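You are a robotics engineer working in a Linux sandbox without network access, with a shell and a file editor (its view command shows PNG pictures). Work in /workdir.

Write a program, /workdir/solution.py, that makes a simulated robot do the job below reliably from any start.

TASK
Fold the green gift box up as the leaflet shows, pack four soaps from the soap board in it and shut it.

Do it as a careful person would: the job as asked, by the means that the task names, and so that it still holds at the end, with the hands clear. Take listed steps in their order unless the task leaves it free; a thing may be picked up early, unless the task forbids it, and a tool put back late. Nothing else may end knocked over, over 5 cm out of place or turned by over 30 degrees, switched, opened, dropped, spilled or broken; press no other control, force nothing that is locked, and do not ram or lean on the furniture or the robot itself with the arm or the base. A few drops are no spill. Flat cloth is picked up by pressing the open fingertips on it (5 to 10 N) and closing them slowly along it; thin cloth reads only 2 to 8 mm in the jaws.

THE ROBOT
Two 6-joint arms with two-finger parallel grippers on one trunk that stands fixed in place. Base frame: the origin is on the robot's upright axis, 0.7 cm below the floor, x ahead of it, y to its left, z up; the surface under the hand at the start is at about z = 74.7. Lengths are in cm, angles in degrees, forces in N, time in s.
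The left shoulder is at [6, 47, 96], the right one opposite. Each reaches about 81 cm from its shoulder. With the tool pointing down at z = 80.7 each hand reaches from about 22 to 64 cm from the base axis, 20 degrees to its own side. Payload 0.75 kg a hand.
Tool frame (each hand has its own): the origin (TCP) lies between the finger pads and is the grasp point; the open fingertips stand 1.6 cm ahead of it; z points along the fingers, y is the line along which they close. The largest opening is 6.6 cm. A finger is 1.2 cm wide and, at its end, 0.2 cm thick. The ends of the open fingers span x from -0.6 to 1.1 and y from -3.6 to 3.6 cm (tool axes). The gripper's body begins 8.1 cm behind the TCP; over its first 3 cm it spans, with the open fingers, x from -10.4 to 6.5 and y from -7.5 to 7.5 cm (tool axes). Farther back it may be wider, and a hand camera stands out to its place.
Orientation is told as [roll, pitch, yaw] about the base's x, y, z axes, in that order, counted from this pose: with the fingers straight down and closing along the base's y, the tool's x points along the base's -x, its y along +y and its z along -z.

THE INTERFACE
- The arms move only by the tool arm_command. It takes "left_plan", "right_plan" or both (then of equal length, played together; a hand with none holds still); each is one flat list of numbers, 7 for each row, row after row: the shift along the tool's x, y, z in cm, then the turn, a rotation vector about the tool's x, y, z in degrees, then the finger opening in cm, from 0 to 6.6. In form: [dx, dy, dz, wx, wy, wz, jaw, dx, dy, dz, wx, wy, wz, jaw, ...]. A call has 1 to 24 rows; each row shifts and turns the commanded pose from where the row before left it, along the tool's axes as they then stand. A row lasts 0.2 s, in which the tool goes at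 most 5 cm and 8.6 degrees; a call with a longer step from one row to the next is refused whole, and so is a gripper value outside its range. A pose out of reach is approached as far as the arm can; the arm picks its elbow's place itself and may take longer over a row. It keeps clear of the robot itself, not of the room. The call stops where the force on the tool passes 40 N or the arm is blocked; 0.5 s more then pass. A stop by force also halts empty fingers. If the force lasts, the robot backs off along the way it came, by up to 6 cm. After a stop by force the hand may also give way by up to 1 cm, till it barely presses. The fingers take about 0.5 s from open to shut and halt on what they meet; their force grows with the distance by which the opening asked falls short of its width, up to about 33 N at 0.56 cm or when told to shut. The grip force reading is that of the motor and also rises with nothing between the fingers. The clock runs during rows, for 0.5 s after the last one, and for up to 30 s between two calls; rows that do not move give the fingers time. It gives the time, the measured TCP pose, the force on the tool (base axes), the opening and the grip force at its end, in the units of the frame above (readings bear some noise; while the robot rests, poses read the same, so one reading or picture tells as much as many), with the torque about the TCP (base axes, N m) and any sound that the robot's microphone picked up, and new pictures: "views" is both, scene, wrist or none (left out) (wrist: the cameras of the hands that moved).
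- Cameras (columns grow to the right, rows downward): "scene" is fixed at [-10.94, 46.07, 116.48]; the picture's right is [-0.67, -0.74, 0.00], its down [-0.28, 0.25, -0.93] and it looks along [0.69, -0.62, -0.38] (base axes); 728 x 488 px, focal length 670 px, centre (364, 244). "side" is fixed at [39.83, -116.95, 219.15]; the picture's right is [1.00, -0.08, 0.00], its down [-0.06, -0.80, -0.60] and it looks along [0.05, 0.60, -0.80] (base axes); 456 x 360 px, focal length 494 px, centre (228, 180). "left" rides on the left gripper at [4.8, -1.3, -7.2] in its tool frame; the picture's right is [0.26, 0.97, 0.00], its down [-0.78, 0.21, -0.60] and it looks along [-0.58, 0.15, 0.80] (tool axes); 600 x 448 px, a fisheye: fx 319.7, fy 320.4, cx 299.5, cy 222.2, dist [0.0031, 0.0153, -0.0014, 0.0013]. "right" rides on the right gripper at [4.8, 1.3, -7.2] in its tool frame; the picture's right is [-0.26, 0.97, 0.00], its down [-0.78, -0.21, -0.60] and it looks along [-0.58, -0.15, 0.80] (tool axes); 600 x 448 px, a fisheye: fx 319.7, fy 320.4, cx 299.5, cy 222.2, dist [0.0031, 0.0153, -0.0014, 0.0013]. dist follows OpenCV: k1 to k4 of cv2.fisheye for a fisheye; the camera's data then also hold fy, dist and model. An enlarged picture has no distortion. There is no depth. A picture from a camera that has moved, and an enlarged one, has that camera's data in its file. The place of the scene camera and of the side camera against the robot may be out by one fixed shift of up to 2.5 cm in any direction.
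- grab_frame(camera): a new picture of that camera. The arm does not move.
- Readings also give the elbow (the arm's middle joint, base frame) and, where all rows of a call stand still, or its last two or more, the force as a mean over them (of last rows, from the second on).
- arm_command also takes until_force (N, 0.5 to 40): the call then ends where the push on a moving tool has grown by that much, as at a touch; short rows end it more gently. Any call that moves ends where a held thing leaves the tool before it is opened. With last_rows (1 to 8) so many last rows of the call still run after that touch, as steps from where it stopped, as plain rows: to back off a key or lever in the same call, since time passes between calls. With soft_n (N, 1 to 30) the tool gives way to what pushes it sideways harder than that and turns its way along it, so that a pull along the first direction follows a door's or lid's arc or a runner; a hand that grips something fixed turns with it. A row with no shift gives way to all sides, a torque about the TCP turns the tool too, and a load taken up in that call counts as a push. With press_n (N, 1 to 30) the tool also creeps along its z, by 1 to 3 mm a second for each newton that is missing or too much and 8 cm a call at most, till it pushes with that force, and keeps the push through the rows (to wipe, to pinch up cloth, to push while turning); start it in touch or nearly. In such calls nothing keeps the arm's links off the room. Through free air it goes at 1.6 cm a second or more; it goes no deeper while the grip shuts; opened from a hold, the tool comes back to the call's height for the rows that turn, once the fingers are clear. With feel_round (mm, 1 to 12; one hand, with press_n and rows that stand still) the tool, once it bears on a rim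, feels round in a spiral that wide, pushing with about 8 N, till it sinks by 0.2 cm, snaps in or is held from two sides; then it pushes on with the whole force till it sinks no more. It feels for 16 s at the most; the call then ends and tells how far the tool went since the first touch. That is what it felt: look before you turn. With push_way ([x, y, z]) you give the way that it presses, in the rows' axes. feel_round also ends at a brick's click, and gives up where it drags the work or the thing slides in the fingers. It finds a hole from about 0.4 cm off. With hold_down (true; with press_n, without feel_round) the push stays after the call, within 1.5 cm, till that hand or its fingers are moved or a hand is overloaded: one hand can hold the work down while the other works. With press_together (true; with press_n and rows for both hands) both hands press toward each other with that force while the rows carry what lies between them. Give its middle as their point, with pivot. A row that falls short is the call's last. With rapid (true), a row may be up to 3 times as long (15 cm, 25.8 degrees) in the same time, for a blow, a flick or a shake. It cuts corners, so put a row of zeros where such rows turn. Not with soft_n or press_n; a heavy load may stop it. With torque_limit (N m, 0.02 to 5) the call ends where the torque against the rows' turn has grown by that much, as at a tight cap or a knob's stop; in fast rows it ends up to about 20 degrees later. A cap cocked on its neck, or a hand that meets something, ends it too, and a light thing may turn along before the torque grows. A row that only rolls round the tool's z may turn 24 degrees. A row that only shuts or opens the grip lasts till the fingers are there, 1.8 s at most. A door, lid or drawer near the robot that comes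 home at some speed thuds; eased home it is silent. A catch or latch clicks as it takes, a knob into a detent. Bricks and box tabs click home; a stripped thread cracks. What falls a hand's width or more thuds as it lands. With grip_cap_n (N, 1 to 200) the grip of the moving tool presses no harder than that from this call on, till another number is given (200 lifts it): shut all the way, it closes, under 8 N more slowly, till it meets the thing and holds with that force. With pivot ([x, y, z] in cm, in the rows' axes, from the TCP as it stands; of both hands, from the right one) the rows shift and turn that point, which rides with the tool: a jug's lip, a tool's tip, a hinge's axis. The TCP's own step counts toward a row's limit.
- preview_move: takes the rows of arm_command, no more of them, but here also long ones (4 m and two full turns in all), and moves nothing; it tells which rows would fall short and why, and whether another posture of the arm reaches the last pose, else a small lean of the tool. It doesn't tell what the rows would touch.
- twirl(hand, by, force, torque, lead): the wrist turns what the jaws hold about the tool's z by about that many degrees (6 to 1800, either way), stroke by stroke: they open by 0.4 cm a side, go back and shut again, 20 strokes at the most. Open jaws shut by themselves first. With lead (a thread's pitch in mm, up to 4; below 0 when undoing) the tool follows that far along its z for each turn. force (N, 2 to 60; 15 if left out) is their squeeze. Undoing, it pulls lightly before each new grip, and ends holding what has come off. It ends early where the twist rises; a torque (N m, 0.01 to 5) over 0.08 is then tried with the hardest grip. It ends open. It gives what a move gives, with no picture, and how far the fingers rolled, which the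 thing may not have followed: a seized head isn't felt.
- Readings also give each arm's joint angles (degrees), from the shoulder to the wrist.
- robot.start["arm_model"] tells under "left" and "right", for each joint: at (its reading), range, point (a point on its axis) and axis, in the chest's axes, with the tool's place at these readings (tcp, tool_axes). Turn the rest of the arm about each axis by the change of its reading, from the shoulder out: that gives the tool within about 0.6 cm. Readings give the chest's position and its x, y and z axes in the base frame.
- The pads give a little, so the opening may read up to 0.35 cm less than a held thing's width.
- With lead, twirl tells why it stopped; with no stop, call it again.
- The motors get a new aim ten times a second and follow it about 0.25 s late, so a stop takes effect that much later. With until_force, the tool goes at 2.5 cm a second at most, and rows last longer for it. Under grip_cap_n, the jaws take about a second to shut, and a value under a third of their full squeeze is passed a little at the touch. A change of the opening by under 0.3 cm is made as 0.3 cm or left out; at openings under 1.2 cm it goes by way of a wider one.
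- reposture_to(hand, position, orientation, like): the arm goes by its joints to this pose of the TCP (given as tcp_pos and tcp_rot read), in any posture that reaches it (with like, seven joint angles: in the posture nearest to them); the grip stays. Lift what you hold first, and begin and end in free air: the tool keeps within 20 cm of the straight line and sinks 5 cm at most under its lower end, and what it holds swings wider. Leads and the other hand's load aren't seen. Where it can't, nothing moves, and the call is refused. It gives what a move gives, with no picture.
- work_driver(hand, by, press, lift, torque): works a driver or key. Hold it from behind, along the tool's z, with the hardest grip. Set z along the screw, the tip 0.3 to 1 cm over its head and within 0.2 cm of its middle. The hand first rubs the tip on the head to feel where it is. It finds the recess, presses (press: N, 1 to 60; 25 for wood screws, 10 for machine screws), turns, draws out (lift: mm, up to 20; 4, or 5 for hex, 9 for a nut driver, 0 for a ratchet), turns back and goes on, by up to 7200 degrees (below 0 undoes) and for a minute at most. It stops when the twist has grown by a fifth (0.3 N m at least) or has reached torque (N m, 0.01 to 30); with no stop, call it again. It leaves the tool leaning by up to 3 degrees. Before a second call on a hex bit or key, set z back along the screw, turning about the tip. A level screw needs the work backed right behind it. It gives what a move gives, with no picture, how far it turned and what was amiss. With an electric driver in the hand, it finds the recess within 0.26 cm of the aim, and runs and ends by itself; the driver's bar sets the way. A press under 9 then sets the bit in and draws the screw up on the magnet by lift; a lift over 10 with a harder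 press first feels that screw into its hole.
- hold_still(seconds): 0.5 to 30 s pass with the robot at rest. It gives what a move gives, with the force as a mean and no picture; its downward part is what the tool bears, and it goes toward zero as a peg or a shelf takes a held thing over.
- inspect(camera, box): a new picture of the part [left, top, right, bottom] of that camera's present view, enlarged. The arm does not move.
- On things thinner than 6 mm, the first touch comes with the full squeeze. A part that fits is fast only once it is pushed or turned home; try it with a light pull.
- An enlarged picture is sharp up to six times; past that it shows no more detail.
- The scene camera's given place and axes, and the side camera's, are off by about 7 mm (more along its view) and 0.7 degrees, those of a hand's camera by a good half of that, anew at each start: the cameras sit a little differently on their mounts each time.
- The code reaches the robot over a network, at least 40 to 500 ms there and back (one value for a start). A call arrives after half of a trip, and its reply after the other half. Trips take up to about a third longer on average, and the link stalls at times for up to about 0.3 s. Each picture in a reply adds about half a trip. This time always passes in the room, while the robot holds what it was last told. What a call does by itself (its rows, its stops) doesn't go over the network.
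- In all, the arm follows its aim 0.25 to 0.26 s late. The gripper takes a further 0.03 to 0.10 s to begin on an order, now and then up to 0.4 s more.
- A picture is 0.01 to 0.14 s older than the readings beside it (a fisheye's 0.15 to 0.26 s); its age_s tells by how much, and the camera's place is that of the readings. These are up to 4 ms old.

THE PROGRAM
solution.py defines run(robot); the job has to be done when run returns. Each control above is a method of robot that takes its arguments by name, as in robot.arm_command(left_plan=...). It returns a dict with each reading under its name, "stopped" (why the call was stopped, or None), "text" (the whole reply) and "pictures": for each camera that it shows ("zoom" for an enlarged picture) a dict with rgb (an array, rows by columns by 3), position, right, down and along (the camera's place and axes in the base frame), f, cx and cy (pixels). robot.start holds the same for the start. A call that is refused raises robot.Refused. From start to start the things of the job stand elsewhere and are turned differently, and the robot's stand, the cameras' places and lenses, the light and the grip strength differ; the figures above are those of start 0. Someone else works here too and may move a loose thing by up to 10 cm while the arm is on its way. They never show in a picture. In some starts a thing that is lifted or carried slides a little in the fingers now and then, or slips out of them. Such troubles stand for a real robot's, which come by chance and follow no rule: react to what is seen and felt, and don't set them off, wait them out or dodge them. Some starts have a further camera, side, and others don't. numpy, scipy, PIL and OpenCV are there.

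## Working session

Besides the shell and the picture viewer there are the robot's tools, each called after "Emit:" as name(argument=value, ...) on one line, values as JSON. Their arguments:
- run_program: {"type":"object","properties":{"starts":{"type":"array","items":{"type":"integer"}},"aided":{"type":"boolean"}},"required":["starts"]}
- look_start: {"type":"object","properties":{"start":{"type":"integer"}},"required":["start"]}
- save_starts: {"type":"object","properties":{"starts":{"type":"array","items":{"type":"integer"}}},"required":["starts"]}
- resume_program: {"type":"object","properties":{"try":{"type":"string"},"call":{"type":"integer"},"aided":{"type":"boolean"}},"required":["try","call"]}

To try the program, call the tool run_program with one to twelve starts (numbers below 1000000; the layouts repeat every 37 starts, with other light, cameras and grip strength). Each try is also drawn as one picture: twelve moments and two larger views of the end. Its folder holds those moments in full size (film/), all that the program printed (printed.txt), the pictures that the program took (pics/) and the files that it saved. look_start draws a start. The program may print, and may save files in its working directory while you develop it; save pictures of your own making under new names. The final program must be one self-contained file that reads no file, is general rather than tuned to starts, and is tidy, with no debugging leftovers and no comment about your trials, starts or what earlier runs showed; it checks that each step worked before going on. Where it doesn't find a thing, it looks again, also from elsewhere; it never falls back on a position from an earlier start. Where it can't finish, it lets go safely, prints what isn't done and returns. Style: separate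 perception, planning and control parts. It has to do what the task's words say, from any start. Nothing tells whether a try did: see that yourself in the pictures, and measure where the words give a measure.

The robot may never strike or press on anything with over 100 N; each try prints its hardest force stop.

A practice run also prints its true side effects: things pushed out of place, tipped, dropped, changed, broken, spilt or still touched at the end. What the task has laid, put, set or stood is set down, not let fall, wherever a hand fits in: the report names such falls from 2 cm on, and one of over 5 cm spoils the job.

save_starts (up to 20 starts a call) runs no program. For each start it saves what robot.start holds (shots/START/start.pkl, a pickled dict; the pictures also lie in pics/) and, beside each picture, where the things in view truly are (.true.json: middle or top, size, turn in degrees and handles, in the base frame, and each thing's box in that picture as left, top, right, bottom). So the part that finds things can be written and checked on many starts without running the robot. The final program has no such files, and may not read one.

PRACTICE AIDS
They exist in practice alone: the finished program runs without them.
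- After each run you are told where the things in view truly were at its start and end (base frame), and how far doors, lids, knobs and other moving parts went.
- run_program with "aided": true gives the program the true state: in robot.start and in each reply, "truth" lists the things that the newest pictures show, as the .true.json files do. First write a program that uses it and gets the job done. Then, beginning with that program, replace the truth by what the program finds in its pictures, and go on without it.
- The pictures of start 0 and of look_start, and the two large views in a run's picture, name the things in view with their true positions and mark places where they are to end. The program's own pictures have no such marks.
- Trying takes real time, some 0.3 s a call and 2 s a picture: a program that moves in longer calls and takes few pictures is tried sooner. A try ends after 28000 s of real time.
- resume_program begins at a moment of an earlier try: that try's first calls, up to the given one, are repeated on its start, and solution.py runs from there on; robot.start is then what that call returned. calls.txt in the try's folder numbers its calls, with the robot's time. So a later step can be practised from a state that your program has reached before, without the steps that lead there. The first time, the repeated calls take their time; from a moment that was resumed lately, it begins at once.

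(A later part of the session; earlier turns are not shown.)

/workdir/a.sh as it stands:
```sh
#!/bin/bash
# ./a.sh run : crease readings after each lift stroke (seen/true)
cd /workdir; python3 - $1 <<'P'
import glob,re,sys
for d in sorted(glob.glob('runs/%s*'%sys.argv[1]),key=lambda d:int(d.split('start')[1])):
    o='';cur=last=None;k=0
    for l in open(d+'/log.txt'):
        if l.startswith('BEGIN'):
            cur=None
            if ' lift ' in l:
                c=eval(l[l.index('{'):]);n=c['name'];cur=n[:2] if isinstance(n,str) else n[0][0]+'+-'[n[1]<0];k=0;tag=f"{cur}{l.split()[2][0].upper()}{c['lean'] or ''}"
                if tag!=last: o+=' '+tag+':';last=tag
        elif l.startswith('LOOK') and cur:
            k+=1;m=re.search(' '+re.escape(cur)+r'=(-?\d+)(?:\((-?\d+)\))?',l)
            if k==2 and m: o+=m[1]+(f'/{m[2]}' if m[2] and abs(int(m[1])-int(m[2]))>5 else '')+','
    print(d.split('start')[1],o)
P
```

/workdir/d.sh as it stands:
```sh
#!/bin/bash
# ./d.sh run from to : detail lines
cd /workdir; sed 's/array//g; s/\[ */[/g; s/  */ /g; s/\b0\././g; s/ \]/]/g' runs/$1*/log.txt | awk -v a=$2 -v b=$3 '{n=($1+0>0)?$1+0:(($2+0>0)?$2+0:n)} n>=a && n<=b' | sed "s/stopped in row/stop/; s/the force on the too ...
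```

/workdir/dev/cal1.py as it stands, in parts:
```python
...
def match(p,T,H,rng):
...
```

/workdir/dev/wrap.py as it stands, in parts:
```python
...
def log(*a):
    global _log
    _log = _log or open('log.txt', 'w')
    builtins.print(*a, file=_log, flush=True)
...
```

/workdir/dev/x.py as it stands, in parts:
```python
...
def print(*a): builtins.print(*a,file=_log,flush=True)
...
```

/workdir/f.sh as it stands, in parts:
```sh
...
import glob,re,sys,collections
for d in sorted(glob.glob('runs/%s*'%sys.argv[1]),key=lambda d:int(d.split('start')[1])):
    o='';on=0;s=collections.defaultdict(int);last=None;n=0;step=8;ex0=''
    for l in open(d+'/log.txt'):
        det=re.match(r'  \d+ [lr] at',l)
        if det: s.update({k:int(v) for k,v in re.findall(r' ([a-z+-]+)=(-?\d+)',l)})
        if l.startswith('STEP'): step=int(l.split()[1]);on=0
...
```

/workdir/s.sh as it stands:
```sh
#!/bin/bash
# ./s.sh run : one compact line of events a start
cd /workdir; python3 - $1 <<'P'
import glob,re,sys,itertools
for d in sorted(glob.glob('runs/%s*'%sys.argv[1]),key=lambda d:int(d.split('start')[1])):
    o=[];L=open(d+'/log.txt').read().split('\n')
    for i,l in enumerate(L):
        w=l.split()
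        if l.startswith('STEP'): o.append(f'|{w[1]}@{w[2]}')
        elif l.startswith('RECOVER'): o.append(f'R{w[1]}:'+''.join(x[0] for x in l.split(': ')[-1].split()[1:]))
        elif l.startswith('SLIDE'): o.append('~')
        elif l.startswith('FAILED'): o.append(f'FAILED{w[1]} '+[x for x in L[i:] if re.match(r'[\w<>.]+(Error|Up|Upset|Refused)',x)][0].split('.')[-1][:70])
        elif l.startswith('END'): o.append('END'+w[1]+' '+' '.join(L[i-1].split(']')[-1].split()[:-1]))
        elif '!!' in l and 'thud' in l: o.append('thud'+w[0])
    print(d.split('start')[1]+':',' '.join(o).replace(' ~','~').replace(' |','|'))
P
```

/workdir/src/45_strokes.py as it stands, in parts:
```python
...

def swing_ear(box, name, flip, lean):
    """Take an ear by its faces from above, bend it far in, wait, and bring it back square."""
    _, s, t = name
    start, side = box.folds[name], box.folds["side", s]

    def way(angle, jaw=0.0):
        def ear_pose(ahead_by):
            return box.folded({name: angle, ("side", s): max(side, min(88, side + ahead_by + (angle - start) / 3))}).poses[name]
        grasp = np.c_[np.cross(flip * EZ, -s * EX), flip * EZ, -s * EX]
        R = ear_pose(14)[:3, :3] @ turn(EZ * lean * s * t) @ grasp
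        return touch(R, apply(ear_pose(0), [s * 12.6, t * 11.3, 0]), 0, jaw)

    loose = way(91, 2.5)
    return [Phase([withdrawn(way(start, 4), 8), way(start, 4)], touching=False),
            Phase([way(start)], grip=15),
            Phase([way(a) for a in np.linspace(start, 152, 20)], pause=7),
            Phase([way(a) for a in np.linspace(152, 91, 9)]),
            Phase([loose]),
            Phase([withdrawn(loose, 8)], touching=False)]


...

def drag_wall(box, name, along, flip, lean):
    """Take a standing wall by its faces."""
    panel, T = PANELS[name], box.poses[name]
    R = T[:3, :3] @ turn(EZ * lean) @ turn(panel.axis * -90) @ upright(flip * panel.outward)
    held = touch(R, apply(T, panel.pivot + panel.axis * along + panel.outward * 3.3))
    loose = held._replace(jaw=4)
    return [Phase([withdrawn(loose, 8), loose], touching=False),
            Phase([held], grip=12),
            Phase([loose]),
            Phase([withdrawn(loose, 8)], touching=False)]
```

```bash
cd /workdir && ./f.sh 075 | cut -c1-420; ./s.sh 075 | cut -c1-400
```

```text
0  |
 @548 u+ s85,82 e83,84 l5:81/10/56s-81 l14:74/10/104 r-5:74/10/106 | r-2:75/10/109 r3:76/10/111 r30:77/6/115 l-4:79/6/116 | l2:88/8/128 r14:90/42/127t7 l27:90/45/126t7 r9:90/55/122t8 STOP r1:89/71/102t9 r0:90/70/110t9 clickclick r0:90/81/98t10 l-4:90/81/98
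1  |
 @463 u+ s85,87 e87,86 l4:84/9/52 l14:78/11/112 r-4:79/11/112 | r1:80/10/114 r22:82/3/123 l-3:88/8/133 | l22:88/8/132 r13:90/43/127t4 l25:90/46/126t4 r9:90/55/122t5 r6:90/68/106t6 STOPl l1:90/59/114 |
 @535 u+ s89,88 e87,86 l2:52/31/80 l7:67/35/84 l20:71/26/94 | r1:72/26/95 r30:75/11/110 l-4:76/14/108 | l-4:77/14/108 l3:77/15/108 l18:78/15/108 l20:78/16/107 STOPr r5:76/25/98
 @590 u+ s89,88 e87,86 l1:52/30/80 l6:67/33/85 l18:70/24/96 | r0:71/24/96 r29:74/12/108 l-3:75/14/107 | l-4:75/15/106 l3:76/16/106 STOPr r5:76/24/98
 @647 u+ s89,88 e87,86 l2:52/29/80 l6:69/33/86 l20:73/24/96 r-4:74/24/97 | r3:75/24/98 r28:78/8/114 l-4:79/10/114 | l-3:80/10/114 l2:82/12/115 l19:87/45/100 l23:86/52/94 leftr l23:90/63/114t2 l25:90/67/111t3 r0:90/70/110t3 r0:90/70/109t2 l32:90/70/109t3 r0:90/71/109t3 clickclick r1:90/83/97t3 l-3:90/83/96
4 
 @509 u- s87,72 e87,55 l5:90/9/45s-69 l23:91/11/65s-72e++107e-+104 r-4:91/11/70s-74e++103e-+105 | r-1:90/10/77s-76e-+106 r5:90/9/84s-78e-+106 STOPr r4:92/9/87s-81e++117e-+110 leftl
 @556 u- s85,82 e88,81 l2:51/3/51s-82e-+81 l3:70/3/52s-80 l8:87/10/93 l12:90/15/113 r-4:90/16/118 | r0:90/17/122 r2:90/17/124 r2:90/17/125 l-2:90/14/125 | r14:90/45/124t4 l31:90/47/122t4 r14:90/54/122t4 r12:90/58/113t2 l31:90/59/111t2 r10:90/63/116t3 r12:90/68/107 STOPl l3:90/70/105 STOPr
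 @651 u- s88,88 e88,86 l1:52/39/76 l7:68/39/80 l17:71/29/91 r-4:72/29/92 | r30:76/12/109 l-3:77/14/109 | l-2:78/15/108 l3:81/15/111 l16:86/51/94 l24:87/54/93t3 leftr l24:90/74/106t9 l24:90/79/101t9 clickclick l28:90/80/100t9 r1:90/85/95t9 l-3:90/85/94
5  |
 @487 u+ s87,88 e84,85 l5:77/10/59 l17:68/9/110 r-5:69/9/110 | r4:69/8/110 r37:70/6/113 l-4:71/6/113 | l2:72/6/114 l2:73/6/114 l21:74/6/114 STOPr STOPl | STOPr
 @590 u+ s88,86 e84,85 l2:39/1/68 l4:63/2/76 l8:75/7/106 l18:78/7/114 r-4:78/7/115 | r-1:79/7/115 r3:79/7/116 r16:82/1/123 l-4:88/8/133 | l19:88/8/132 r13:90/45/127t8 l29:90/52/124t9 r8:90/58/121t9 r6:90/68/107t9 l30:90/70/105t9 r14:90/71/110t9 clickclick r6:90/82/97t9 l-4:90/82/97
6 
 @444 u- s85,77 e88,84 l6:76/14/56s-76 l20:76/7/93s-78 r-4:75/7/94s-79 | r-1:75/8/96s-81 r3:74/9/98s-82 r21:77/10/112 l-4:78/10/113 | l2:79/9/114 l2:81/8/117 l20:88/12/127 r20:90/26/133t3 l25:90/32/130t4 r19:90/34/129t4 r16:90/50/118t3 l29:90/50/117t3 r15:90/55/121t4 r12:89/66/107t3 STOPl l1:90/60/109
 @510 u- s86,80 e88,85 l1:52/35/75s-80 l12:76/30/70s-78 leftl r19:90/24/77e-+117 r-4:89/25/77e-+116 | leftl r1:73/30/78e-+101 r3:72/30/78 leftl r4:75/31/79e-+105 r23:81/29/89e-+106 l-3:82/29/90e-+105 | l2:83/29/91e-+104 l3:84/29/92e-+103 l15:84/30/92e-+102 STOPr r-1:86/12/113e-+98 | |
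 @594 u- s85,64 e88,82 l2:50/28/73s-64e-+82 l12:79/24/67s-67e-+111 l21:86/22/70s-71e-+125 | r0:86/22/72s-74e-+129 r4:86/22/74s-75e-+130 r33:92/26/71e++119e-+149 l-4:92/26/72e++118e-+150 | l-3:92/26/73e++118e-+152 l3:92/25/75e++118e-+154 l22:92/24/76e++118e-+153 STOPr r5:91/26/75e++102e-+152
 @648 u- s85,77 e88,92 l2:53/28/77s-77 l11:77/26/72s-77e-+98 l20:90/19/81e-+118 r-4:90/20/81e-+117 | r-1:88/22/85e-+115 r2:85/26/91e-+108 r19:86/14/106e-+104 l-4:87/16/106e-+103 | l2:88/18/106e-+102 l4:89/34/104 l23:88/50/89 r16:89/55/111 l24:90/58/112 l28:90/60/111 r11:90/63/116 r12:90/65/109 l32:89/71/104 r8:90/70/105 r9:90/71/105 r9:90/70/106 l-4:90/65/107 r-3:53/38/73s-82
7  |
 @502 u- s81,84 e83,84 l9:72/10/56s+80 l17:75/16/87 r-4:75/16/89s+81 | r-1:75/16/92 r2:75/16/93 r2:88/16/125 l-4:87/15/124 | l19:88/15/127 l23:88/15/126t3 r8:90/47/126t9 l29:90/55/123t11 r6:90/59/121t11 r5:90/71/104t10 r4:90/71/109t8 r10:90/80/100t8 clickclick l1:90/82/97
0: |0@0|1@73~~|2@174~~ R205:aws~|3@302~|4@409|5@434|6@459|7@483|8@530~|9@585|10@632|11@694~~|12@787|13@834 R1225:sinwisb R1294:sinwisb R1362:sinwisb R1432:sinwisb FAILED1498 GiveUp: it did not work
1: |0@0|1@74|2@164|3@241~~|4@314|5@338|6@361|7@384~|8@442~ R490:aws~ R559:aws R614:aws|9@686|10@732|11@793~|12@870~|13@928 FAILED1302 GiveUp: it did not work
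2: |0@0 FAILED225 GiveUp: it is not to be seen
3: |0@0 FAILED228 GiveUp: it is not to be seen
4: |0@0|1@77~|2@164~~|3@284~|4@368|5@393|6@417 R429:aws|7@457|8@502 R523:aws R589:aws R622:aws|9@687|10@735 R775:aws|11@812~|12@886~|13@946~|14@1187 END1251 ba=87(88) li=93(94) w-=90(97) e--=90(-37)
5: |0@0|1@77|2@153|3@289~|4@327~|5@363|6@386|7@410~|8@468~ R512:aws~ R561:aws|9@629|10@676~~|11@765~~|12@853~|13@909 R975:sinhaisb R1064:sinhaisb R1205:sinhaisb R1362:shbm FAILED1567 GiveUp: it did not work
6: |0@0|1@74|2@184~|3@259~|4@319|5@342|6@367|7@390|8@437 R476:aws R536:aws~~ R617:aws FAILED692 GiveUp: it did not work
7: |0@0|1@76~|2@177~~~|3@295~|4@355~|5@391|6@415|7@438|8@484~ R534:aws|9@561|10@621|11@683~~|12@771~|13@831|14@1174 END1244 ba=89(88) li=92(93) w-=90(96)
```

```bash
cd /workdir && ./d.sh 075_start5 478 514 150 | cut -c1-150; echo; ./d.sh 075_start6 444 478 150
```

```text
LOOK 480 [39.5 -17.5 9.7] [-. -. .3] 0s
BEGIN 480 right pin {'point': (-2, -4, 0), 'force': 22, 'lean': 5, 'heading': -100, 'spin': 180}
 481 r at [-.7 -3.4 9.5] e [.1 .1 .1] F [8 4 -2] gap .26 /.3 .2 
 482 r at [-1.9 -4. 9.4] e [.1 . .2] F [8 3 -2] gap .0 /.0 25.6 
LOOK 485 [39.5 -17.5 9.6] [-. . .3] 0s
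 486 r at [-1.8 -3.9 2.] e [.2 .1 .3] F [2 1 3] gap .0 /.0 25.7 
 487 r at [-2.2 -4.1 .2] e [-.2 -.1 -.] F [3 1 23] gap .0 /.0 25.8 
BEGIN 487 left roll_front {'u': 6.5, 'flip': -1, 'ease': 15}
 488 l at [10.9 34.7 18.] e [. .1 .2] F [-6 4 0] gap 2.11 /2.1 .0 B=[40.1 -17.3 9.9]
 489 l at [6.6 21.2 7.9] e [.1 . -.1] F [-6 7 1] gap .04 /.0 .1 
LOOK 492 [39.5 -17.5 9.7] [-. . .3] 0s
 493 l at [6.6 20.2 1.] e [.1 -. .] F [-4 7 4] gap .04 /.0 .0 B=[40.1 -17.3 10.]
 494 l at [6.4 6.9 7.] e [-.1 -.4 .7] F [-6 11 5] gap 4.65 /4.6 .8 s-=87 s+=85 in=59 to=10 fr=77 e-+=88 e++=88 B=[40.4 -17.9 6.8]
 495 l at [6.4 6.8 3.9] e [-.1 -.2 1.] F [1 1 17] gap 4.19 /4.1 8.1 s-=90 s+=90 in=110 to=9 fr=68 e-+=91 e++=90 B=[40.4 -17.9 6.9]
 496 r at [-2. -4.9 11.2] e [.2 -. -.] F [0 0 -5] gap .0 /.0 25.7 fr=69 e++=91 B=[40.4 -17.9 6.8]
BEGIN 496 right squeeze_front {'u': -6.5, 'flip': 1, 'lean': 24}
 497 r at [-6.4 7.4 11.8] e [.1 . .1] F [5 7 -2] gap 5.29 /5.3 .1 e-+=88 e++=88
LOOK 500 [39.9 -18.1 6.6] [. -. .3] 0s
 501 r at [-6.4 7.5 6.4] e [.1 .1 .2] F [0 2 4] gap 5.29 /5.3 .1 to=8
 502 r at [-6.2 7.8 5.6] e [.2 .9 1.8] F [-6 2 37] gap 4.83 /3.6 33.8 in=113 to=6 fr=70 e-+=91 e++=90 B=[40.5 -17.9 7.]
 503 l at [5.5 11.8 9.4] e [-.1 . -.9] F [7 -9 -4] gap 4.72 /4.9 .1 s-=91 s+=91 fr=71 e++=91 B=[40.5 -17.9 7.1]
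BEGIN 503 left press_ridge {'u': 6, 'flip': 1, 'lean': 50, 'force': 22}
 504 l at [5.9 9.5 12.1] e [-.1 -. -.2] F [-7 8 2] gap .13 /.2 .0 in=114 fr=72
 505 l at [6. 9.4 12.3] e [-. -. -.2] F [-5 7 2] gap .0 /.0 26.0 fr=73
LOOK 508 [39.9 -18.1 6.8] [-. -. .2] 0s
 509 l at [6. 6.4 7.2] e [-. . -.2] F [-7 9 3] gap .0 /.0 25.6 e-+=90 e++=90
 510 l at [5.9 6.5 5.4] e [-.1 .2 -.5] F [3 -5 16] gap .0 /.0 25.5 e++=89
 511 l at [5.9 6.5 5.3] e [-.1 .2 -.5] F [14 -21 21] gap .0 /.0 25.8 fr=74 e-+=89
512 !! ['stop 6 (right hand):  at 40 N 
 512 r at [-6.1 8.1 5.6] e [. . .] F [1 1 4] gap 4.04 /1.1 5.4 B=[40.5 -17.7 6.6]
RECOVER 512 <run_path>.Upset: the arm was stopped
 513 l at [5.6 6.7 5.9] e [-.3 .1 -1.4] F [10 -16 -9] gap 1.35 /1.5 .0 in=113 B=[40.2 -17.3 7.8]
514 !! ['stop 6 (left hand):  at 40 N 
 514 l at [5. 10.7 6.3] e [. . .] F [-8 11 1] gap 1.6 /1.5 1.2 B=[41.6 -14.4 25.5] tilt=1

 444 r at [1.5 -4.2 .1] e [-.4 -.2 -.2] F [7 4 20] gap .03 /.0 .7 
BEGIN 444 left roll_front {'u': -6.5, 'flip': 1, 'ease': 15}
 445 l at [-6.5 21.5 8.1] e [. .1 .1] F [-5 6 2] gap .0 /.0 22.0 
LOOK 448 [37. -23.3 -4.6] [. -.1 .1] 0s
 449 l at [-6.5 20.3 .8] e [-. . -.2] F [-4 4 3] gap .0 /.0 22.3 
 450 l at [-6.5 7. 7.] e [. -.3 .7] F [-5 10 6] gap 4.65 /4.6 1.1 s-=76 in=56 to=14 fr=76 e-+=85 B=[38.1 -24. -5.5]
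 451 l at [-6.5 6.6 4.9] e [. -.4 2.] F [-3 5 20] gap 4.38 /4.1 17.1 s-=78 in=93 to=7 e-+=97 B=[38.1 -24. -5.3]
 452 r at [1.8 -4.8 11.1] e [-. -. -.1] F [-2 0 -4] gap .0 /.0 21.5 s-=79 in=94 fr=75
BEGIN 452 right squeeze_front {'u': 6.5, 'flip': 1, 'lean': 24}
 453 r at [6.5 7.5 11.7] e [-. .1 .] F [-11 -9 -1] gap 5.28 /5.3 .1 s-=81 in=96 to=8 e-+=96
LOOK 456 [37.4 -24.4 -6.1] [.1 -. -.1] 0s
 457 r at [6.5 7.6 6.3] e [. .2 .1] F [1 2 3] gap 5.28 /5.3 .1 s-=82 in=98 to=9 fr=74
 458 r at [6.5 7.5 4.9] e [. .6 1.1] F [-1 3 21] gap 4.17 /3.6 13.6 s-=91 s+=90 in=112 to=10 fr=77 e-+=93 e++=89 B=[37.9 -23.9 -6.8]
 459 l at [-7.3 11.8 9.2] e [. .2 -1.1] F [6 -8 -4] gap 4.87 /4.9 .1 in=113 fr=78 e++=90 B=[37.9 -23.9 -6.9]
BEGIN 459 left press_ridge {'u': -6, 'flip': 1, 'lean': 50, 'force': 22}
 460 l at [-5.9 9.4 12.4] e [.1 -. -.1] F [-6 6 2] gap .0 /.0 21.9 in=114 to=9 fr=79
LOOK 463 [37.1 -24.3 -7.1] [-.1 -.1 .4] 0s
 464 l at [-6. 6.4 7.3] e [. . -.1] F [-6 9 2] gap .0 /.0 22.2 in=117 to=8 fr=81 e-+=92
 465 l at [-6.1 6.5 5.8] e [-.1 .2 -.1] F [7 -7 20] gap .0 /.0 22.2 s-=88 s+=88 in=127 to=12 fr=88 e-+=90 B=[37.6 -24. -7.7]
 466 l at [-6. 6.6 5.8] e [-. .3 -.1] F [13 -14 22] gap .0 /.0 21.6 ba=-1 e-+=89 e++=89 B=[37.6 -24. -7.9]
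 467 r at [6.4 7.9 2.8] e [-.3 -.1 .6] F [-7 -4 20] gap 1.85 /1.1 23.0 s-=89 s+=89 in=133 to=26 fr=90 ba=-2 e-+=90 e++=90 B=[37.9 -23.7 -6.6] tilt=3
 468 l at [-6. 6.7 5.7] e [-. .4 -.2] F [13 -17 25] gap .0 /.0 21.4 in=130 to=32 B=[37.9 -23.6 -6.6] tilt=4
 469 r at [6.4 8.1 2.8] e [-.3 .1 .6] F [-6 -3 19] gap 1.65 /.7 18.5 in=129 to=34
 471 r at [6.3 8.4 2.7] e [-.4 .4 .5] F [1 4 16] gap 1.57 /1.5 3.8 s+=88 in=118 to=50 ba=-3 B=[37.9 -23.3 -6.3] tilt=3
 472 l at [-6.1 6.8 5.5] e [-.1 .5 -.3] F [12 -15 29] gap .0 /.0 21.7 in=117 B=[37.9 -23.3 -6.5]
 473 r at [6.3 8.6 2.7] e [-.4 .7 .5] F [1 6 15] gap 1.05 /.7 16.2 s-=88 in=121 to=55 B=[37.8 -23.3 -6.6] tilt=4
 475 r at [6.1 8.6 2.6] e [-.6 .6 .4] F [-5 3 12] gap 1.5 /1.5 .0 in=107 to=66 fr=89 B=[37.7 -23.2 -7.3] tilt=3
476 !! ['stop 2 (left hand):  at 43 N 
 476 l at [-6.2 6.8 5.8] e [. . .] F [-3 3 1] gap .0 /.0 .1 in=109 to=60 fr=90 ba=0 B=[37.7 -22.8 -7.7] tilt=0
RECOVER 476 <run_path>.Upset: the arm was stopped
 477 l at [-6.4 7.1 6.2] e [-.2 .3 -1.6] F [6 -8 -5] gap 1.36 /1.5 .1 in=117 to=54 B=[37.5 -22.6 -9.5]
 478 l at [-6.2 12.3 13.3] e [-. .2 -1.1] F [5 -6 -4] gap 1.36 /1.5 .1 
```

```bash
cd /workdir && cat src/40_room.py; cat dev/wrap.py; ls dev
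```

```text
# ======================================================================================
# Planning: room for the hands
# ======================================================================================

WIDE, TIP = 6.6, 1.6
TRUNK_X, TRUNK_Z = 18.3, 84.3
FINGER = Solid([*product((-0.4, 0.85), (0, 0.2), (TIP,)), *product((-1.4, 1.4), (1.8,), (-1.5,)),
                *product((-2.8, 2.8), (0.7, 2.7), (-4.8,)), *product((-2, 2), (0.7, 2.7), (-7.4,))])
HOUSING = [Solid([*product((-1.7, 1.7), (-7.6, 7.6), (-7.3,)), *product((-3, 3), (-7.6, 7.6), (-9.7,))]),
           Solid(product((3.8, 6.5), (-2.6, 2.6), (-6.9, -9.7))),
           Solid(product((-4, 2.5), (-3.8, 3.8), (-9.7, -22))),
           Solid((x, y, z) for y in (-2.1, 2.1) for x, z in ((-10.4, -9.5), (-11.6, -11.8), (-7.3, -13.7), (-4, -11)))]
PLATFORM = np.array(list(product((15, 12, 9, 6), range(-66, 67, 2), (80,))), float)
HOUSING_POINTS = np.vstack([solid.corners for solid in HOUSING])


def hand_points(jaws):
    """The corners of the gripper at these openings, in the tool's frame; the fingers come first."""
    one = FINGER.corners + np.asarray(jaws)[..., None, None] * EY / 2
    housing = np.broadcast_to(HOUSING_POINTS, (*np.shape(jaws), *HOUSING_POINTS.shape))
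    return np.concatenate([one, one * [1, -1, 1], housing], -2)


def hand_distance(T, jaw, points, fingers=True):
    """How near the gripper comes to any of the points."""
    local = apply(inverse(T), points)
    local = local[length(local - [0, 0, -9]) < 19]
    near = [solid.distance(local).min(initial=5) for solid in HOUSING]
    if fingers:
        local[:, 1] = np.abs(local[:, 1]) - jaw / 2
        near.append(FINGER.distance(local).min(initial=5))
    return min(near)


def finger_corners(jaw):
    return [(FINGER.corners + EY * jaw / 2) * [1, s, 1] for s in (-1, 1)]


def hand_skin(way):
    """Points all over the gripper at a waypoint."""
    pieces = [solid.corners for solid in HOUSING] + finger_corners(way.jaw)
    points = np.vstack([(c[:, None] * share + c * (1 - share)).reshape(-1, 3) for c in pieces for share in (0.25, 0.5)])
    return apply(way.pose, np.unique(np.round(points), axis=0))


def thickened(points, radius):
    return (points[:, None] + radius * np.vstack([np.eye(3), -np.eye(3)])).reshape(-1, 3)


Way = namedtuple("Way", "pose jaw wrench", defaults=[np.zeros(6)])
Phase = namedtuple("Phase", "ways step grip touching pause", defaults=[2.5, None, True, 0])


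def touch(R, point, finger=0, jaw=0.0, force=(0, 0, 0), squeeze=0.0):
    """The waypoint that puts a fingertip (0: the middle between the two) on a point."""
    lever = R @ [0.25, finger * jaw / 2, TIP]
    return Way(pose(R, point - lever), max(0.0, jaw - squeeze), np.r_[force, np.cross(lever, force)])


def moved(T, way):
    return Way(T @ way.pose, way.jaw, (way.wrench.reshape(2, 3) @ T[:3, :3].T).ravel())


def placed_phases(T, phases):
    return [phase._replace(ways=[moved(T, way) for way in phase.ways]) for phase in phases]


def between(a, b, t):
    return Way(blend(a.pose, b.pose, t), a.jaw + (b.jaw - a.jaw) * t, a.wrench + (b.wrench - a.wrench) * t)


def raised(way, height):
    return Way(shift(z=height) @ way.pose, way.jaw)


def withdrawn(way, distance):
    return Way(way.pose @ shift(z=-distance), way.jaw)


def upright(closing):
    """The tool pointing down, with its fingers closing along a level direction."""
    return np.c_[np.cross(closing, -EZ), closing, -EZ]


def leaning(towards, angle):
    """The turn that tips the wrist towards a level direction."""
    return turn(np.cross(EZ, unit(towards)) * angle)


def depth_within(mask):
    return np.where(mask, ndimage.distance_transform_edt(mask) - 0.5, 0.5 - ndimage.distance_transform_edt(~mask))


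class Room:
    """The table, and how far each point is from the things on it and from the robot's trunk."""

    def __init__(self, table, top, heights):
        self.table, self.corner = table, MAP_CORNER + EZ * table
        x, y, z = np.indices(MAP_SHAPE) + self.corner[:, None, None, None]
        trunk = (x < TRUNK_X) & (z > table + 2.5) & (z < TRUNK_Z) | (np.hypot(x - 6, np.abs(y) - 47) < 11)
        self.distances = depth_within(~trunk & (z - table > heights[..., None] - 0.5))
        self.depths = depth_within(top)

    def _cells(self, points):
        return tuple(np.moveaxis(np.clip(points - self.corner + 0.5, 0, np.subtract(MAP_SHAPE, 1)).astype(int), -1, 0))

    def clearance(self, points):
        return self.distances[self._cells(points)]

    def support(self, points):
        """How far points lie inside the table's edge."""
        return self.depths[self._cells(points)[:2]]

    def spare(self, kin, poses, jaw, fingers=True, push=0.0):
        """The room that an arm has at each pose, in cm; below 0 it cannot be there.

        A push is made by aiming deeper, and that aim has to be clear of the trunk as well.
        """
        q, reach = kin.postures(poses)
        joints = np.minimum(q - kin.limits[:, 0], kin.limits[:, 1] - q).min(-1)
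        room = np.min([reach - 0.8, (joints - 6) / 4, (q[:, 4] - 12) / 4], 0)
        reached = room > -1
        points = apply_each(poses[reached], hand_points(jaw))
        housing, tips = points[:, -len(HOUSING_POINTS):], points[:, [0, len(FINGER.corners)]]
        footing = np.where(tips[..., 2] < self.table + 0.7, self.support(tips) - 1, 9)
        trunk = np.maximum(housing[..., 0] - TRUNK_X - 0.05 * push, housing[..., 2] - TRUNK_Z - 0.3 * push)
        room[reached] = np.minimum(room[reached], trunk.min(-1) if push else 9)
        room[reached] = np.min([room[reached], footing.min(-1), 4 * (housing[..., 2].min(-1) - self.table - 0.5),
                                self.clearance(points if fingers else housing).min(-1) - 0.3], 0)
        return room


# ---------------------------------------------------------------- dev wrapper
import pickle, builtins, types, time, traceback, io
np.set_printoptions(precision=2, suppress=True, linewidth=200)
_log = None
def log(*a):
    global _log
    _log = _log or open('log.txt', 'w')
    builtins.print(*a, file=_log, flush=True)
class _P(pickle.Pickler):
    def persistent_id(s, o):
        if isinstance(o, Spy): return 'robot'
        if isinstance(o, (type, types.FunctionType)) and globals().get(o.__name__) is o: return o.__name__
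class _U(pickle.Unpickler):
    def persistent_load(s, k): return globals().get('SPY') if k == 'robot' else globals()[k]
def dump(o, f):
    with open(f, 'wb') as h: _P(h).dump(o)
def undump(f): return _U(open(f, 'rb')).load()
View.__getstate__ = lambda s: {**s.__dict__, 'rgb': cv2.imencode('.jpg', np.clip(s.rgb + .5, 0, 255).astype('u1'), [1, 98, cv2.IMWRITE_JPEG_SAMPLING_FACTOR, cv2.IMWRITE_JPEG_SAMPLING_FACTOR_444])[1]}
View.__setstate__ = lambda s, d: s.__dict__.update(d, rgb=(d['rgb'] if d['rgb'].ndim == 3 else cv2.imdecode(d['rgb'], 1)).astype(np.float32))
NAMES = {('side', -1): 'right side', ('side', 1): 'left side', ('wing', -1): 'right lid wing', ('wing', 1): 'left lid wing', 'flap': 'lid flap', 'inner': 'inner wall', 'top': 'wall top', 'front': 'front wall', 'back': 'back wall', 'lid': 'lid'}
for s_ in (-1, 1):
    for t_ in (-1, 1): NAMES['ear', s_, t_] = ('left' if s_ > 0 else 'right') + (' front' if t_ > 0 else ' back') + ' ear'
def short(c): return c[:2] if isinstance(c, str) else c[0][0] + ''.join('+' if x > 0 else '-' for x in c[1:])
def true_frame(truth):
    th = {t['name'][15:]: t for t in truth if t['name'].startswith('green')}
    M = {'back wall': (0, -8.16), 'right side': (-9.65, 0), 'left side': (9.65, 0), 'front wall': (0, 8.15)}
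    if '' not in th or not any(k in th for k in M): return None
    A = np.array([M[k] for k in M if k in th] + [(0, 0)]); Bq = np.array([th[k]['pivot'][:2] for k in M if k in th] + [th['']['centre'][:2]])
    a = A - A.mean(0); b = Bq - Bq.mean(0); an = atand((a[:, 0] * b[:, 1] - a[:, 1] * b[:, 0]).sum(), (a * b).sum())
    return flat_pose(*(Bq.mean(0) - turn(EZ * an)[:2, :2] @ A.mean(0)), an, (np.mean(th['']['foot_top_z']) + th['']['centre'][2]) / 2)
def xyy(T): return np.r_[T[:3, 3], yaw_of(T)]
class Spy:
    def __init__(s, robot):
        s.robot, s.start, s.Refused, s.n, s.folds, s.frame, s.tilt, s.soaps = robot, robot.start, robot.Refused, 0, {}, None, 0, []
        s.note(robot.start)
        if 'arm_model' not in s.start: s.start = {**pickle.load(open('/workdir/shots/0/start.pkl', 'rb')), **s.start}
    def note(s, r):
        s.r = r
        if r.get('truth'):
            d = {t['name'][15:]: t['now'] for t in r['truth'] if 'now' in t}
            s.folds.update({k: d[v] for k, v in NAMES.items() if v in d})
            f = true_frame(r['truth']); s.frame = s.frame if f is None else f
            s.tilt = ([t['tilt'] for t in r['truth'] if t['name'] == 'green gift box'] + [s.tilt])[0]
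            s.soaps = [t for t in r['truth'] if t['name'] == 'soap'] or s.soaps
    def __getattr__(s, name):
        def call(**kw):
            r = getattr(s.robot, name)(**kw); s.n += 1; s.note(r)
            odd = [l for l in r['text'].split('\n') if l and not l.startswith(('left_', 'right_', 'chest', 'clock', 'truth', 'stops so far', 'taken')) and 'joints allow' not in l and 'picture' not in l]
            if odd: log(s.n, '  !!', [l[:160] for l in odd])
            return r
        return call
cal1.pkl
cal1.py
cal2.py
cal3.py
cal4.py
col1.py
dry.py
e.py
ed.py
fit1.py
lib0.py
load.py
look.py
map1.py
mkviews.py
plan1.py
raw.py
s.py
soap1.py
soap2.py
soap3.py
soap4.py
soap5.py
soap6.py
surv2.py
t_job.py
t_survey.py
t_x.py
track1.py
wrap.py
x.py
```

```bash
cd /workdir && cat > e.sh <<'E'
#!/bin/bash
# ./e.sh run : sides and ears during the ear steps
cd /workdir; python3 - $1 <<'P'
import glob,re,sys,collections
for d in sorted(glob.glob('runs/%s*'%sys.argv[1]),key=lambda d:int(d.split('start')[1])):
    o='';s=collections.defaultdict(int);cur=None;last=None;step=3
    for l in open(d+'/log.txt'):
        det=re.match(r'  \d+ [lr] at',l)
        if det: s.update({k:int(v) for k,v in re.findall(r' ([a-z+-]+)=(-?\d+)',l)})
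        if l.startswith('STEP'):
            step=int(l.split()[1]);cur=None
            if step in(3,7,8): o+=f" [{s['s+']},{s['s-']}]"
        if l.startswith('BEGIN') and 3<=step<8:
            cur=None
            if 'swing_ear' in l:
                c=eval(l[l.index('{'):]);n=c['name'];cur='+-'[n[1]<0],'+-'[n[2]<0];o+=f"\n  e{cur[0]}{cur[1]}{l.split()[2][0]}{c['lean']}@{l.split()[1]}:";last=None
            if 'drag_wall' in l: o+=' drag'
        if cur and det:
            t=f"{s['s'+cur[0]]}/{s['e'+cur[0]+cur[1]]}"
            if t!=last: o+=' '+t;last=t
    if o: print(d.split('start')[1],o)
P
E
chmod +x e.sh; ./e.sh 075; sed -n '/^def track_box/,/^def [a-su-z]/p' src/30_vision.py | head -70
```

```text
0  [83,82] drag
  e++r-15@323: 83/-1 87/-1 87/91 81/136 86/91 85/81 84/81
  e++r-15@347: 84/81 85/77 81/139 87/90 85/83 84/83
  e++r-15@370: 84/83 85/82 80/135 82/91 82/83
  e++r-15@393: 82/83 82/76 78/135 82/91 82/83
  e-+r-15@416: 81/0 86/0 89/92 84/142 89/92 83/84
  e+-r0@441: 82/-1 87/0 88/92 82/145 87/92 85/86
  e--r0@467: 83/-1 85/-1 89/149 90/91 83/88 [85,83] [85,83]
1  [87,87] drag
  e++r0@262: 87/-12 89/0 88/91 83/144 86/91 86/85 drag
  e++r0@298: 86/85 86/83 83/145 86/91 86/87
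  e-+r-15@321: 87/-11 88/0 87/92 83/145 86/91 86/86
  e+-r0@345: 86/-12 88/0 86/148 87/92 87/88
  e--r0@368: 86/-11 87/-1 87/146 87/91 87/87 [87,87] drag [86,87]
4  [87,90] drag
  e++r0@305: 88/-12 88/0 89/92 83/146 86/91 86/87 86/86
  e++r0@329: 86/86 86/81 82/145 86/92 86/87
  e++r0@352: 86/87 86/81 84/146 86/91 86/88
  e-+r-15@375: 89/-19 88/-13 101/-1 92/94 94/94
  e+-r0@401: 86/-12 88/0 84/146 87/92 87/87
  e--r0@424: 94/-19 70/-19 72/-19 [87,72] [87,72]
5  [87,88] drag
  e++r0@309: 85/-11 87/0 88/93 81/142 84/92 84/84 drag
  e-+r-15@347: 86/-12 88/0 82/144 87/91 87/85
  e+-r0@370: 84/-11 86/0 84/147 87/92 87/87
  e--r0@393: 87/-12 86/-2 88/91 88/150 88/91 88/89 [87,88] drag [86,88]
6  [84,76] drag
  e++r0@280: 84/-4 88/1 80/138 83/92 83/82
  e++r0@303: 83/82 83/79 82/148 85/92 85/88
  e-+r-15@326: 76/-1 90/-1 84/143 90/91 77/85 76/85
  e+-r0@350: 85/-3 87/0 88/91 84/148 87/91 86/88
  e--r0@374: 76/-1 92/0 90/151 91/91 77/90 [86,77] [86,77]
7  [80,84] drag
  e++r-15@315: 80/-1 86/-2 88/92 79/136 84/91 81/80
  e++r-15@339: 81/80 81/81 79/139 84/92 81/83 drag
  e-+r-15@375: 83/0 86/0 83/143 88/92 84/84
  e+-r0@398: 81/-1 87/-1 88/91 84/148 87/92 81/88
  e--r0@422: 84/0 88/0 86/148 87/91 84/88 [81,84] [81,84]
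def track_box(views, box, changed, fast):
    """Find the box again, or None. changed gives the range of each crease whose angle is open; the fast ones are known."""
    votes = {view: green_votes(view) for view in views}
    loose = {c: 2.5 for c in CREASES if c in changed or (box.folds[c] > 4 and c not in ("top", *fast))}
    for moved_far in (False, True):
        for view in views:
            view.camera.correct(view.camera.usual)
        guess = box
        if moved_far:
            guess, _ = search_box(views, box, box.frame[:3, 3], 16, np.arange(0, 360, 4))
        for _ in range(3):
            before = guess.frame
            guess, _ = fit_box(views, guess, (30, 18, 10, 6), ignored=changed)
            for crease in list(changed) * min(2, len(changed)):
                guess = read_crease(votes, guess, crease, *changed[crease])
            guess, support = fit_box(views, guess, (8, 5, 3, 3), loose)
            if separation(before, guess.frame)[0] < 0.3:
                break
        if support >= 25 and agreement(votes, guess) > 0.9:
            return guess
    for view in views:
        view.camera.correct(view.camera.usual)
    return None


def find_blank(views, centre, span):
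```

```bash
cd /workdir && ./a.sh 075; ./d.sh 075_start6 232 259 130; sed -n '/^def read_crease/,/^def track/p' src/30_vision.py
```

```text
0  s+R-12:16,27,36,71,83, s-R:13,28,35,72, s-R-12:82, inR:14,21,30, flR:22,39,59, w+R12:20, w+R25:36, w+R-25:69, w+R-12:94, w-R:21,36,70,105/98,
1  s+R12:6,21,33, s+R:41,76,88, s-R:18,29,35,72, s-R-12:88, inR:15,22,28, flR:21,39,59, w+R-12:21,37,72, w+R:108/96, w-R:17,32, w-R-12:77,100,
2 
3 
4  s+R:16,29,38,76,88, s-R:12,26,34, s-R-12:47,74, s-R:102/90, inR:13,22,29, flR:21,38,60, w+R-12:12,29,64,96, w-R:17,34,75,97,
5  s+R:15,28,35,72,86, s-R:0,0,2,4,20,32,41,73,87, inR:14,24,29, flR:19,36,59, w+R12:21,36,71,94, w-R:20,37,78,96,
6  s+R-12:8,23,29,31, s+R25:35, s+R-12:70, s+R12:85, s-R:15,30,41,92/76, inR:13,22,25,
7  s+R:9,23,33,48,73,80, s-R-12: s-R:19,30,38,70,83, inR-12:13, inR:21,29, flR:1,17,32,54, w+R-12:12,30,71,96, w-R:21,40,71,103,
LOOK 233 [46.8 -31.2 26.3] [-. . .] 0s
 234 r at [-11.7 -.2 1.1] e [.2 -.2 .2] F [-5 0 3] gap 6.58 /6.6 .0 
 235 r at [-11.8 -.1 .1] e [.1 -.1 .1] F [7 -1 14] gap 6.61 /6.6 1.0 
 236 r at [-11.7 -.1 .2] e [-.2 -.1 .1] F [-1 0 16] gap 5.63 /5.0 7.4 B=[47.4 -30.9 26.9]
 237 r at [-10.6 -. 1.9] e [-.2 -. .1] F [-9 2 19] gap 4.48 /3.9 5.5 s-=84
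 238 r at [-10.8 -. 2.1] e [-.3 -. .1] F [3 1 13] gap 5.08 /5.3 .1 s-=74 B=[47.5 -30.9 26.9]
 239 r at [-10.9 -. 2.6] e [.1 -. .2] F [7 1 5] gap 6.47 /6.6 .1 s-=41 B=[47.9 -30.8 26.9]
 240 r at [-11.8 -.1 .7] e [. -. .1] F [1 0 9] gap 6.47 /6.6 .1 
 241 r at [-11.9 -. 8.1] e [-. -. -.3] F [6 -1 -2] gap 6.61 /6.6 .0 B=[47.9 -30.8 26.7]
LOOK 244 [47. -31.2 26.2] [-. -. .1] s-=41(41) 0s
PREPARE 244
BEGIN 244 right lift {'name': ('side', -1), 'top': 172, 'flip': 1, 'lean': 0, 'along': 0}
 245 r at [-11.8 -. 8.] e [-. -. -.2] F [7 1 -4] gap 6.61 /6.6 .0 
LOOK 248 [47. -31.2 26.2] [-. . .1] 0s
 249 r at [-11.1 -.1 1.] e [.1 -.1 -.] F [-5 1 3] gap 6.61 /6.6 .1 
 250 r at [-11.2 -.1 .2] e [. -.1 .1] F [5 0 19] gap 6.61 /6.6 .1 
 251 r at [-9.4 -.1 1.6] e [-.1 -.1 .1] F [-5 0 19] gap 3.74 /3.8 .1 s-=102 B=[47.7 -30.8 26.9]
 252 r at [-8.7 -.1 .6] e [-.4 -.1 .2] F [-5 -1 16] gap .66 /.9 6.4 s-=136 e--=-1 e-+=-1 B=[47.9 -30.8 26.6]
 254 r at [-10. -. 2.6] e [.3 -. .2] F [9 0 7] gap 6.47 /6.6 .1 s-=76 e+-=-1 B=[48.6 -30.4 26.3]
 255 r at [-11. -.1 .7] e [.2 -. .1] F [9 0 4] gap 6.58 /6.6 .7 
 256 r at [-11.4 .1 8.2] e [-.2 .1 -.2] F [6 0 -3] gap 6.54 /6.6 .1 e+-=-2 B=[48.6 -30.5 26.5]
LOOK 259 [47.7 -30.9 25.8] [-.1 . -.1] s-=92(76) 1s
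PREPARE 259
SLIDE [47.7 -30.9 73.1 25.8] [38.7 -20.9 73.1 -4.2]
BEGIN 259 right drag_wall {'name': ('side', -1), 'along': 0, 'flip': 1, 'lean': 0}
def read_crease(votes, box, crease, low, high):
    """The box with that angle of one crease at which silhouette and edges agree best with the views."""
    moving = [name for name in PANELS if crease in lineage(name)]
    guesses = [box.folded({crease: angle}) for angle in np.arange(low, high + 1, 3.0)]
    scores = np.array([-abs(guess.folds[crease] - box.folds[crease]) / 20 for guess in guesses])
    for view, vote in votes.items():
        vote = vote * ~silhouette(view, box, set(PANELS) - set(moving))
        scale = view.scale(apply(box.poses[crease], PANELS[crease].pivot))
        for i, guess in enumerate(guesses):
            scores[i] += vote[silhouette(view, guess, moving)].sum() / scale ** 2
            scores[i] += 0.3 * len(find_edges(view, guess, max(1.5, 0.2 * scale), rims_beyond([crease]))[0])
    return guesses[scores.argmax()]


def agreement(votes, box):
    """How much the box's silhouettes and the patches of card that they touch have in common."""
    common, either = 0, 100
    for view, vote in votes.items():
        mask, patches = silhouette(view, box), ndimage.label(vote > 0)[0]
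        touched = np.isin(patches, np.unique(patches[mask])) & (vote > 0)
        common += (touched & mask).sum()
        either += (touched | mask & (vote == -1)).sum()
    return common / either


def disagrees(view, box):
    seen = green_votes(view)[silhouette(view, box)]
    return (seen == -1).sum() > 0.08 * (seen != 0).sum() + 300


def track_box(views, box, changed, fast):
```

```bash
cd /workdir && cat dev/look.py dev/load.py; cat dev/track1.py; sed -n '/^def find_edges/,/^def search_box/p' src/30_vision.py | head -120
```

```text
exec(open('/workdir/dev/load.py').read())
# python3 dev/look.py RUN N [N..] [-o] [-w400]
d=glob.glob('/workdir/runs/%s*'%sys.argv[1])[0];ims=[];w=500
for n in sys.argv[2:]:
    if n[:2]=='-w': w=int(n[2:])
    if n[0]=='-': continue
    V,before,box,F,folds=undump(d+'/look%04d.pkl'%int(n))
    ims+=[draw(v,box) if '-o' in sys.argv else np.ascontiguousarray(v.rgb.astype('u1')[...,::-1]) for v in V]
sheet(ims,min(3,len(ims)),w)
import glob,pickle,json,sys,time
for f in sorted(glob.glob('/workdir/src/*.py')): exec(compile(open(f).read(),f,'exec'))
exec(open("/workdir/dev/wrap.py").read())
np.set_printoptions(precision=2,suppress=True,linewidth=200)
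def draw(view,box,col=(255,0,255),S=1):
    im=np.ascontiguousarray(cv2.resize(view.rgb.astype('u1'),None,fx=S,fy=S)[...,::-1])
    for n,T in box.poses.items():
        P=apply(T,np.c_[RIMS[n][0],np.zeros(len(RIMS[n][0]))]+[0,0,np.sign((view.pose[:3,3]-T[:3,3])@T[:3,2])*.15])
        for q in view.project(P[~box.hides(P,view.pose[:3,3])]):
            if abs(q).max()<2000: cv2.circle(im,tuple(np.round((q+.5)*S-.5).astype(int).tolist()),1,col,-1)
    return im
def sheet(ims,cols,w=500,out='/workdir/pics/m.png'):
    ims=[cv2.resize(i,(w,w*3//4),interpolation=cv2.INTER_AREA) for i in ims]
    while len(ims)%cols: ims.append(0*ims[0])
    cv2.imwrite(out,np.vstack([np.hstack(ims[i:i+cols]) for i in range(0,len(ims),cols)]))
exec(open('/workdir/dev/load.py').read())
o=[]
for f in sorted(glob.glob('runs/%s*/look*.pkl'%sys.argv[1]))[::int(sys.argv[2])]:
    V,before,box,F,folds=undump(f);votes={v:green_votes(v) for v in V}
    o.append('%s:%.2f/%.2f'%(f[-8:-4].lstrip('0'),agreement(votes,box),agreement(votes,box.placed(box.frame@shift(1,1)))))
print(*o)
def find_edges(view, box, reach, wanted):
    """The wanted rim points near which the view shows an edge: index, place, miss (pixels) and its slope."""
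    eye = view.pose[:3, 3]
    points, outward, tangents = [], [], []
    for name, T in box.poses.items():
        places, normals = RIMS[name]
        face = np.sign((eye - T[:3, 3]) @ T[:3, 2]) * CARD / 2
        points.append(apply(T, np.c_[places, np.full(len(places), face)]))
        outward.append(normals @ T[:3, :2].T)
        tangents.append(np.cross(T[:3, 2], outward[-1]))
    points, outward, tangents = (np.vstack(a)[wanted] for a in (points, outward, tangents))
    pixels = view.project(points)
    motion = np.stack([view.project(points + 0.01 * e) - pixels for e in np.eye(3)], -1) / 0.01
    ways = unit(np.einsum("nij,nj->ni", motion, tangents))[:, ::-1] * [1, -1]
    slopes = np.einsum("ni,nij->nj", ways, motion)
    facing = (slopes * outward).sum(1)
    ways, slopes = ways * np.sign(facing)[:, None], slopes * np.sign(facing)[:, None]
    misses, found = find_steps(view, pixels, ways, reach)
    found &= view.shows(pixels) & (np.abs(facing) > 1.5) & ~box.hides(points, eye)
    return np.flatnonzero(wanted)[found], points[found], misses[found], slopes[found]


def box_sensitivity(box, index, points, slopes):
    """How the misses of rim points change with the box's place, its yaw and its creases."""
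    pivots = [(box.frame[:3, 3], EZ)]
    pivots += [(apply(box.poses[c], PANELS[c].pivot), box.poses[c][:3, :3] @ PANELS[c].axis) for c in CREASES]
    turning = np.radians(np.array([np.cross(points - pivot, slopes) @ axis for pivot, axis in pivots]).T)
    turning[:, 1:] *= RIM_CREASES[index]
    return np.c_[slopes, turning]


def rims_beyond(creases):
    return RIM_CREASES[:, [c in creases for c in CREASES]].any(1)


def fit_box(views, box, reaches, loose=None, ignored=(), height_doubt=1e-3):
    """Fit the box's edges and the cameras' corrections to the views.

    loose tells by how many degrees creases may be off; panels beyond the ignored creases
    are left out. Gives the box and the number of edge points that agree with it.
    """
    cameras = list({id(v.camera): v.camera for v in views}.values())
    first = np.r_[box.frame[:3, 3], yaw_of(box.frame), [box.folds[c] for c in CREASES]]
    doubt = np.r_[1.5, 1.5, height_doubt, 6, [(loose or {}).get(c, 1e-3) for c in CREASES]]
    count = len(first)
    state = np.r_[first, np.ravel([c.correction for c in cameras])]
    first = np.r_[first, np.ravel([c.usual for c in cameras])]
    doubt = np.r_[doubt, np.ravel([c.doubt for c in cameras])]
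    for reach in reaches:
        normal, pull, support = np.diag(doubt ** -2.0), (first - state) / doubt ** 2, 0
        for view in views:
            scale = reach if view.camera.arm else max(2.5, reach / 2)
            index, points, misses, slopes = find_edges(view, box, scale, ~rims_beyond(ignored))
            J = np.zeros((len(misses), len(state)))
            J[:, :count] = box_sensitivity(box, index, points, slopes)
            J[:, count + 12 * cameras.index(view.camera) + np.arange(12)] = view.sensitivity(points, slopes)
            weights = 1 / (1 + (4 * misses / scale) ** 2) ** 1.5 / (0.3 * scale) ** 2
            normal += J.T @ (J * weights[:, None])
            pull += J.T @ (misses * weights)
            support += int((np.abs(misses) < 1.5).sum())
        state = state + np.linalg.solve(normal, pull)
        box = Box(flat_pose(*state[:2], state[3], state[2]), dict(zip(CREASES, state[4:count])))
        for camera, correction in zip(cameras, state[count:].reshape(-1, 12)):
            camera.correct(correction)
    return box, support


OUTLINES = {name: panel.outline(1.5) for name, panel in PANELS.items()}


def silhouette(view, box, names=PANELS):
    mask = np.zeros(view.size[::-1], np.uint8)
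    for name in names:
        pixels = np.clip(view.project(apply(box.poses[name], OUTLINES[name])), -5000, 5000)
        cv2.fillPoly(mask, [np.round(pixels * 8).astype(np.int32)], 1, shift=3)
    return mask > 0


def green_votes(view):
    """1 where a view shows card, -1 for the table, -0.7 for other things and 0 where the robot may hide card."""
    image, patch = view.image, np.ones((5, 5), np.uint8)
    green = cv2.morphologyEx(is_green(image).astype(np.uint8), cv2.MORPH_CLOSE, patch)
    hidden = cv2.dilate(is_dark(image).astype(np.uint8), patch)
    return np.select([green > 0, hidden > 0, shows_wood(view)], [1, 0, -1], -0.7)


def read_crease(votes, box, crease, low, high):
    """The box with that angle of one crease at which silhouette and edges agree best with the views."""
    moving = [name for name in PANELS if crease in lineage(name)]
    guesses = [box.folded({crease: angle}) for angle in np.arange(low, high + 1, 3.0)]
    scores = np.array([-abs(guess.folds[crease] - box.folds[crease]) / 20 for guess in guesses])
    for view, vote in votes.items():
        vote = vote * ~silhouette(view, box, set(PANELS) - set(moving))
        scale = view.scale(apply(box.poses[crease], PANELS[crease].pivot))
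        for i, guess in enumerate(guesses):
            scores[i] += vote[silhouette(view, guess, moving)].sum() / scale ** 2
            scores[i] += 0.3 * len(find_edges(view, guess, max(1.5, 0.2 * scale), rims_beyond([crease]))[0])
    return guesses[scores.argmax()]


def agreement(votes, box):
    """How much the box's silhouettes and the patches of card that they touch have in common."""
    common, either = 0, 100
    for view, vote in votes.items():
        mask, patches = silhouette(view, box), ndimage.label(vote > 0)[0]
        touched = np.isin(patches, np.unique(patches[mask])) & (vote > 0)
        common += (touched & mask).sum()
        either += (touched | mask & (vote == -1)).sum()
    return common / either


def disagrees(view, box):
    seen = green_votes(view)[silhouette(view, box)]
    return (seen == -1).sum() > 0.08 * (seen != 0).sum() + 300


def track_box(views, box, changed, fast):
    """Find the box again, or None. changed gives the range of each crease whose angle is open; the fast ones are known."""
    votes = {view: green_votes(view) for view in views}
    loose = {c: 2.5 for c in CREASES if c in changed or (box.folds[c] > 4 and c not in ("top", *fast))}
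```

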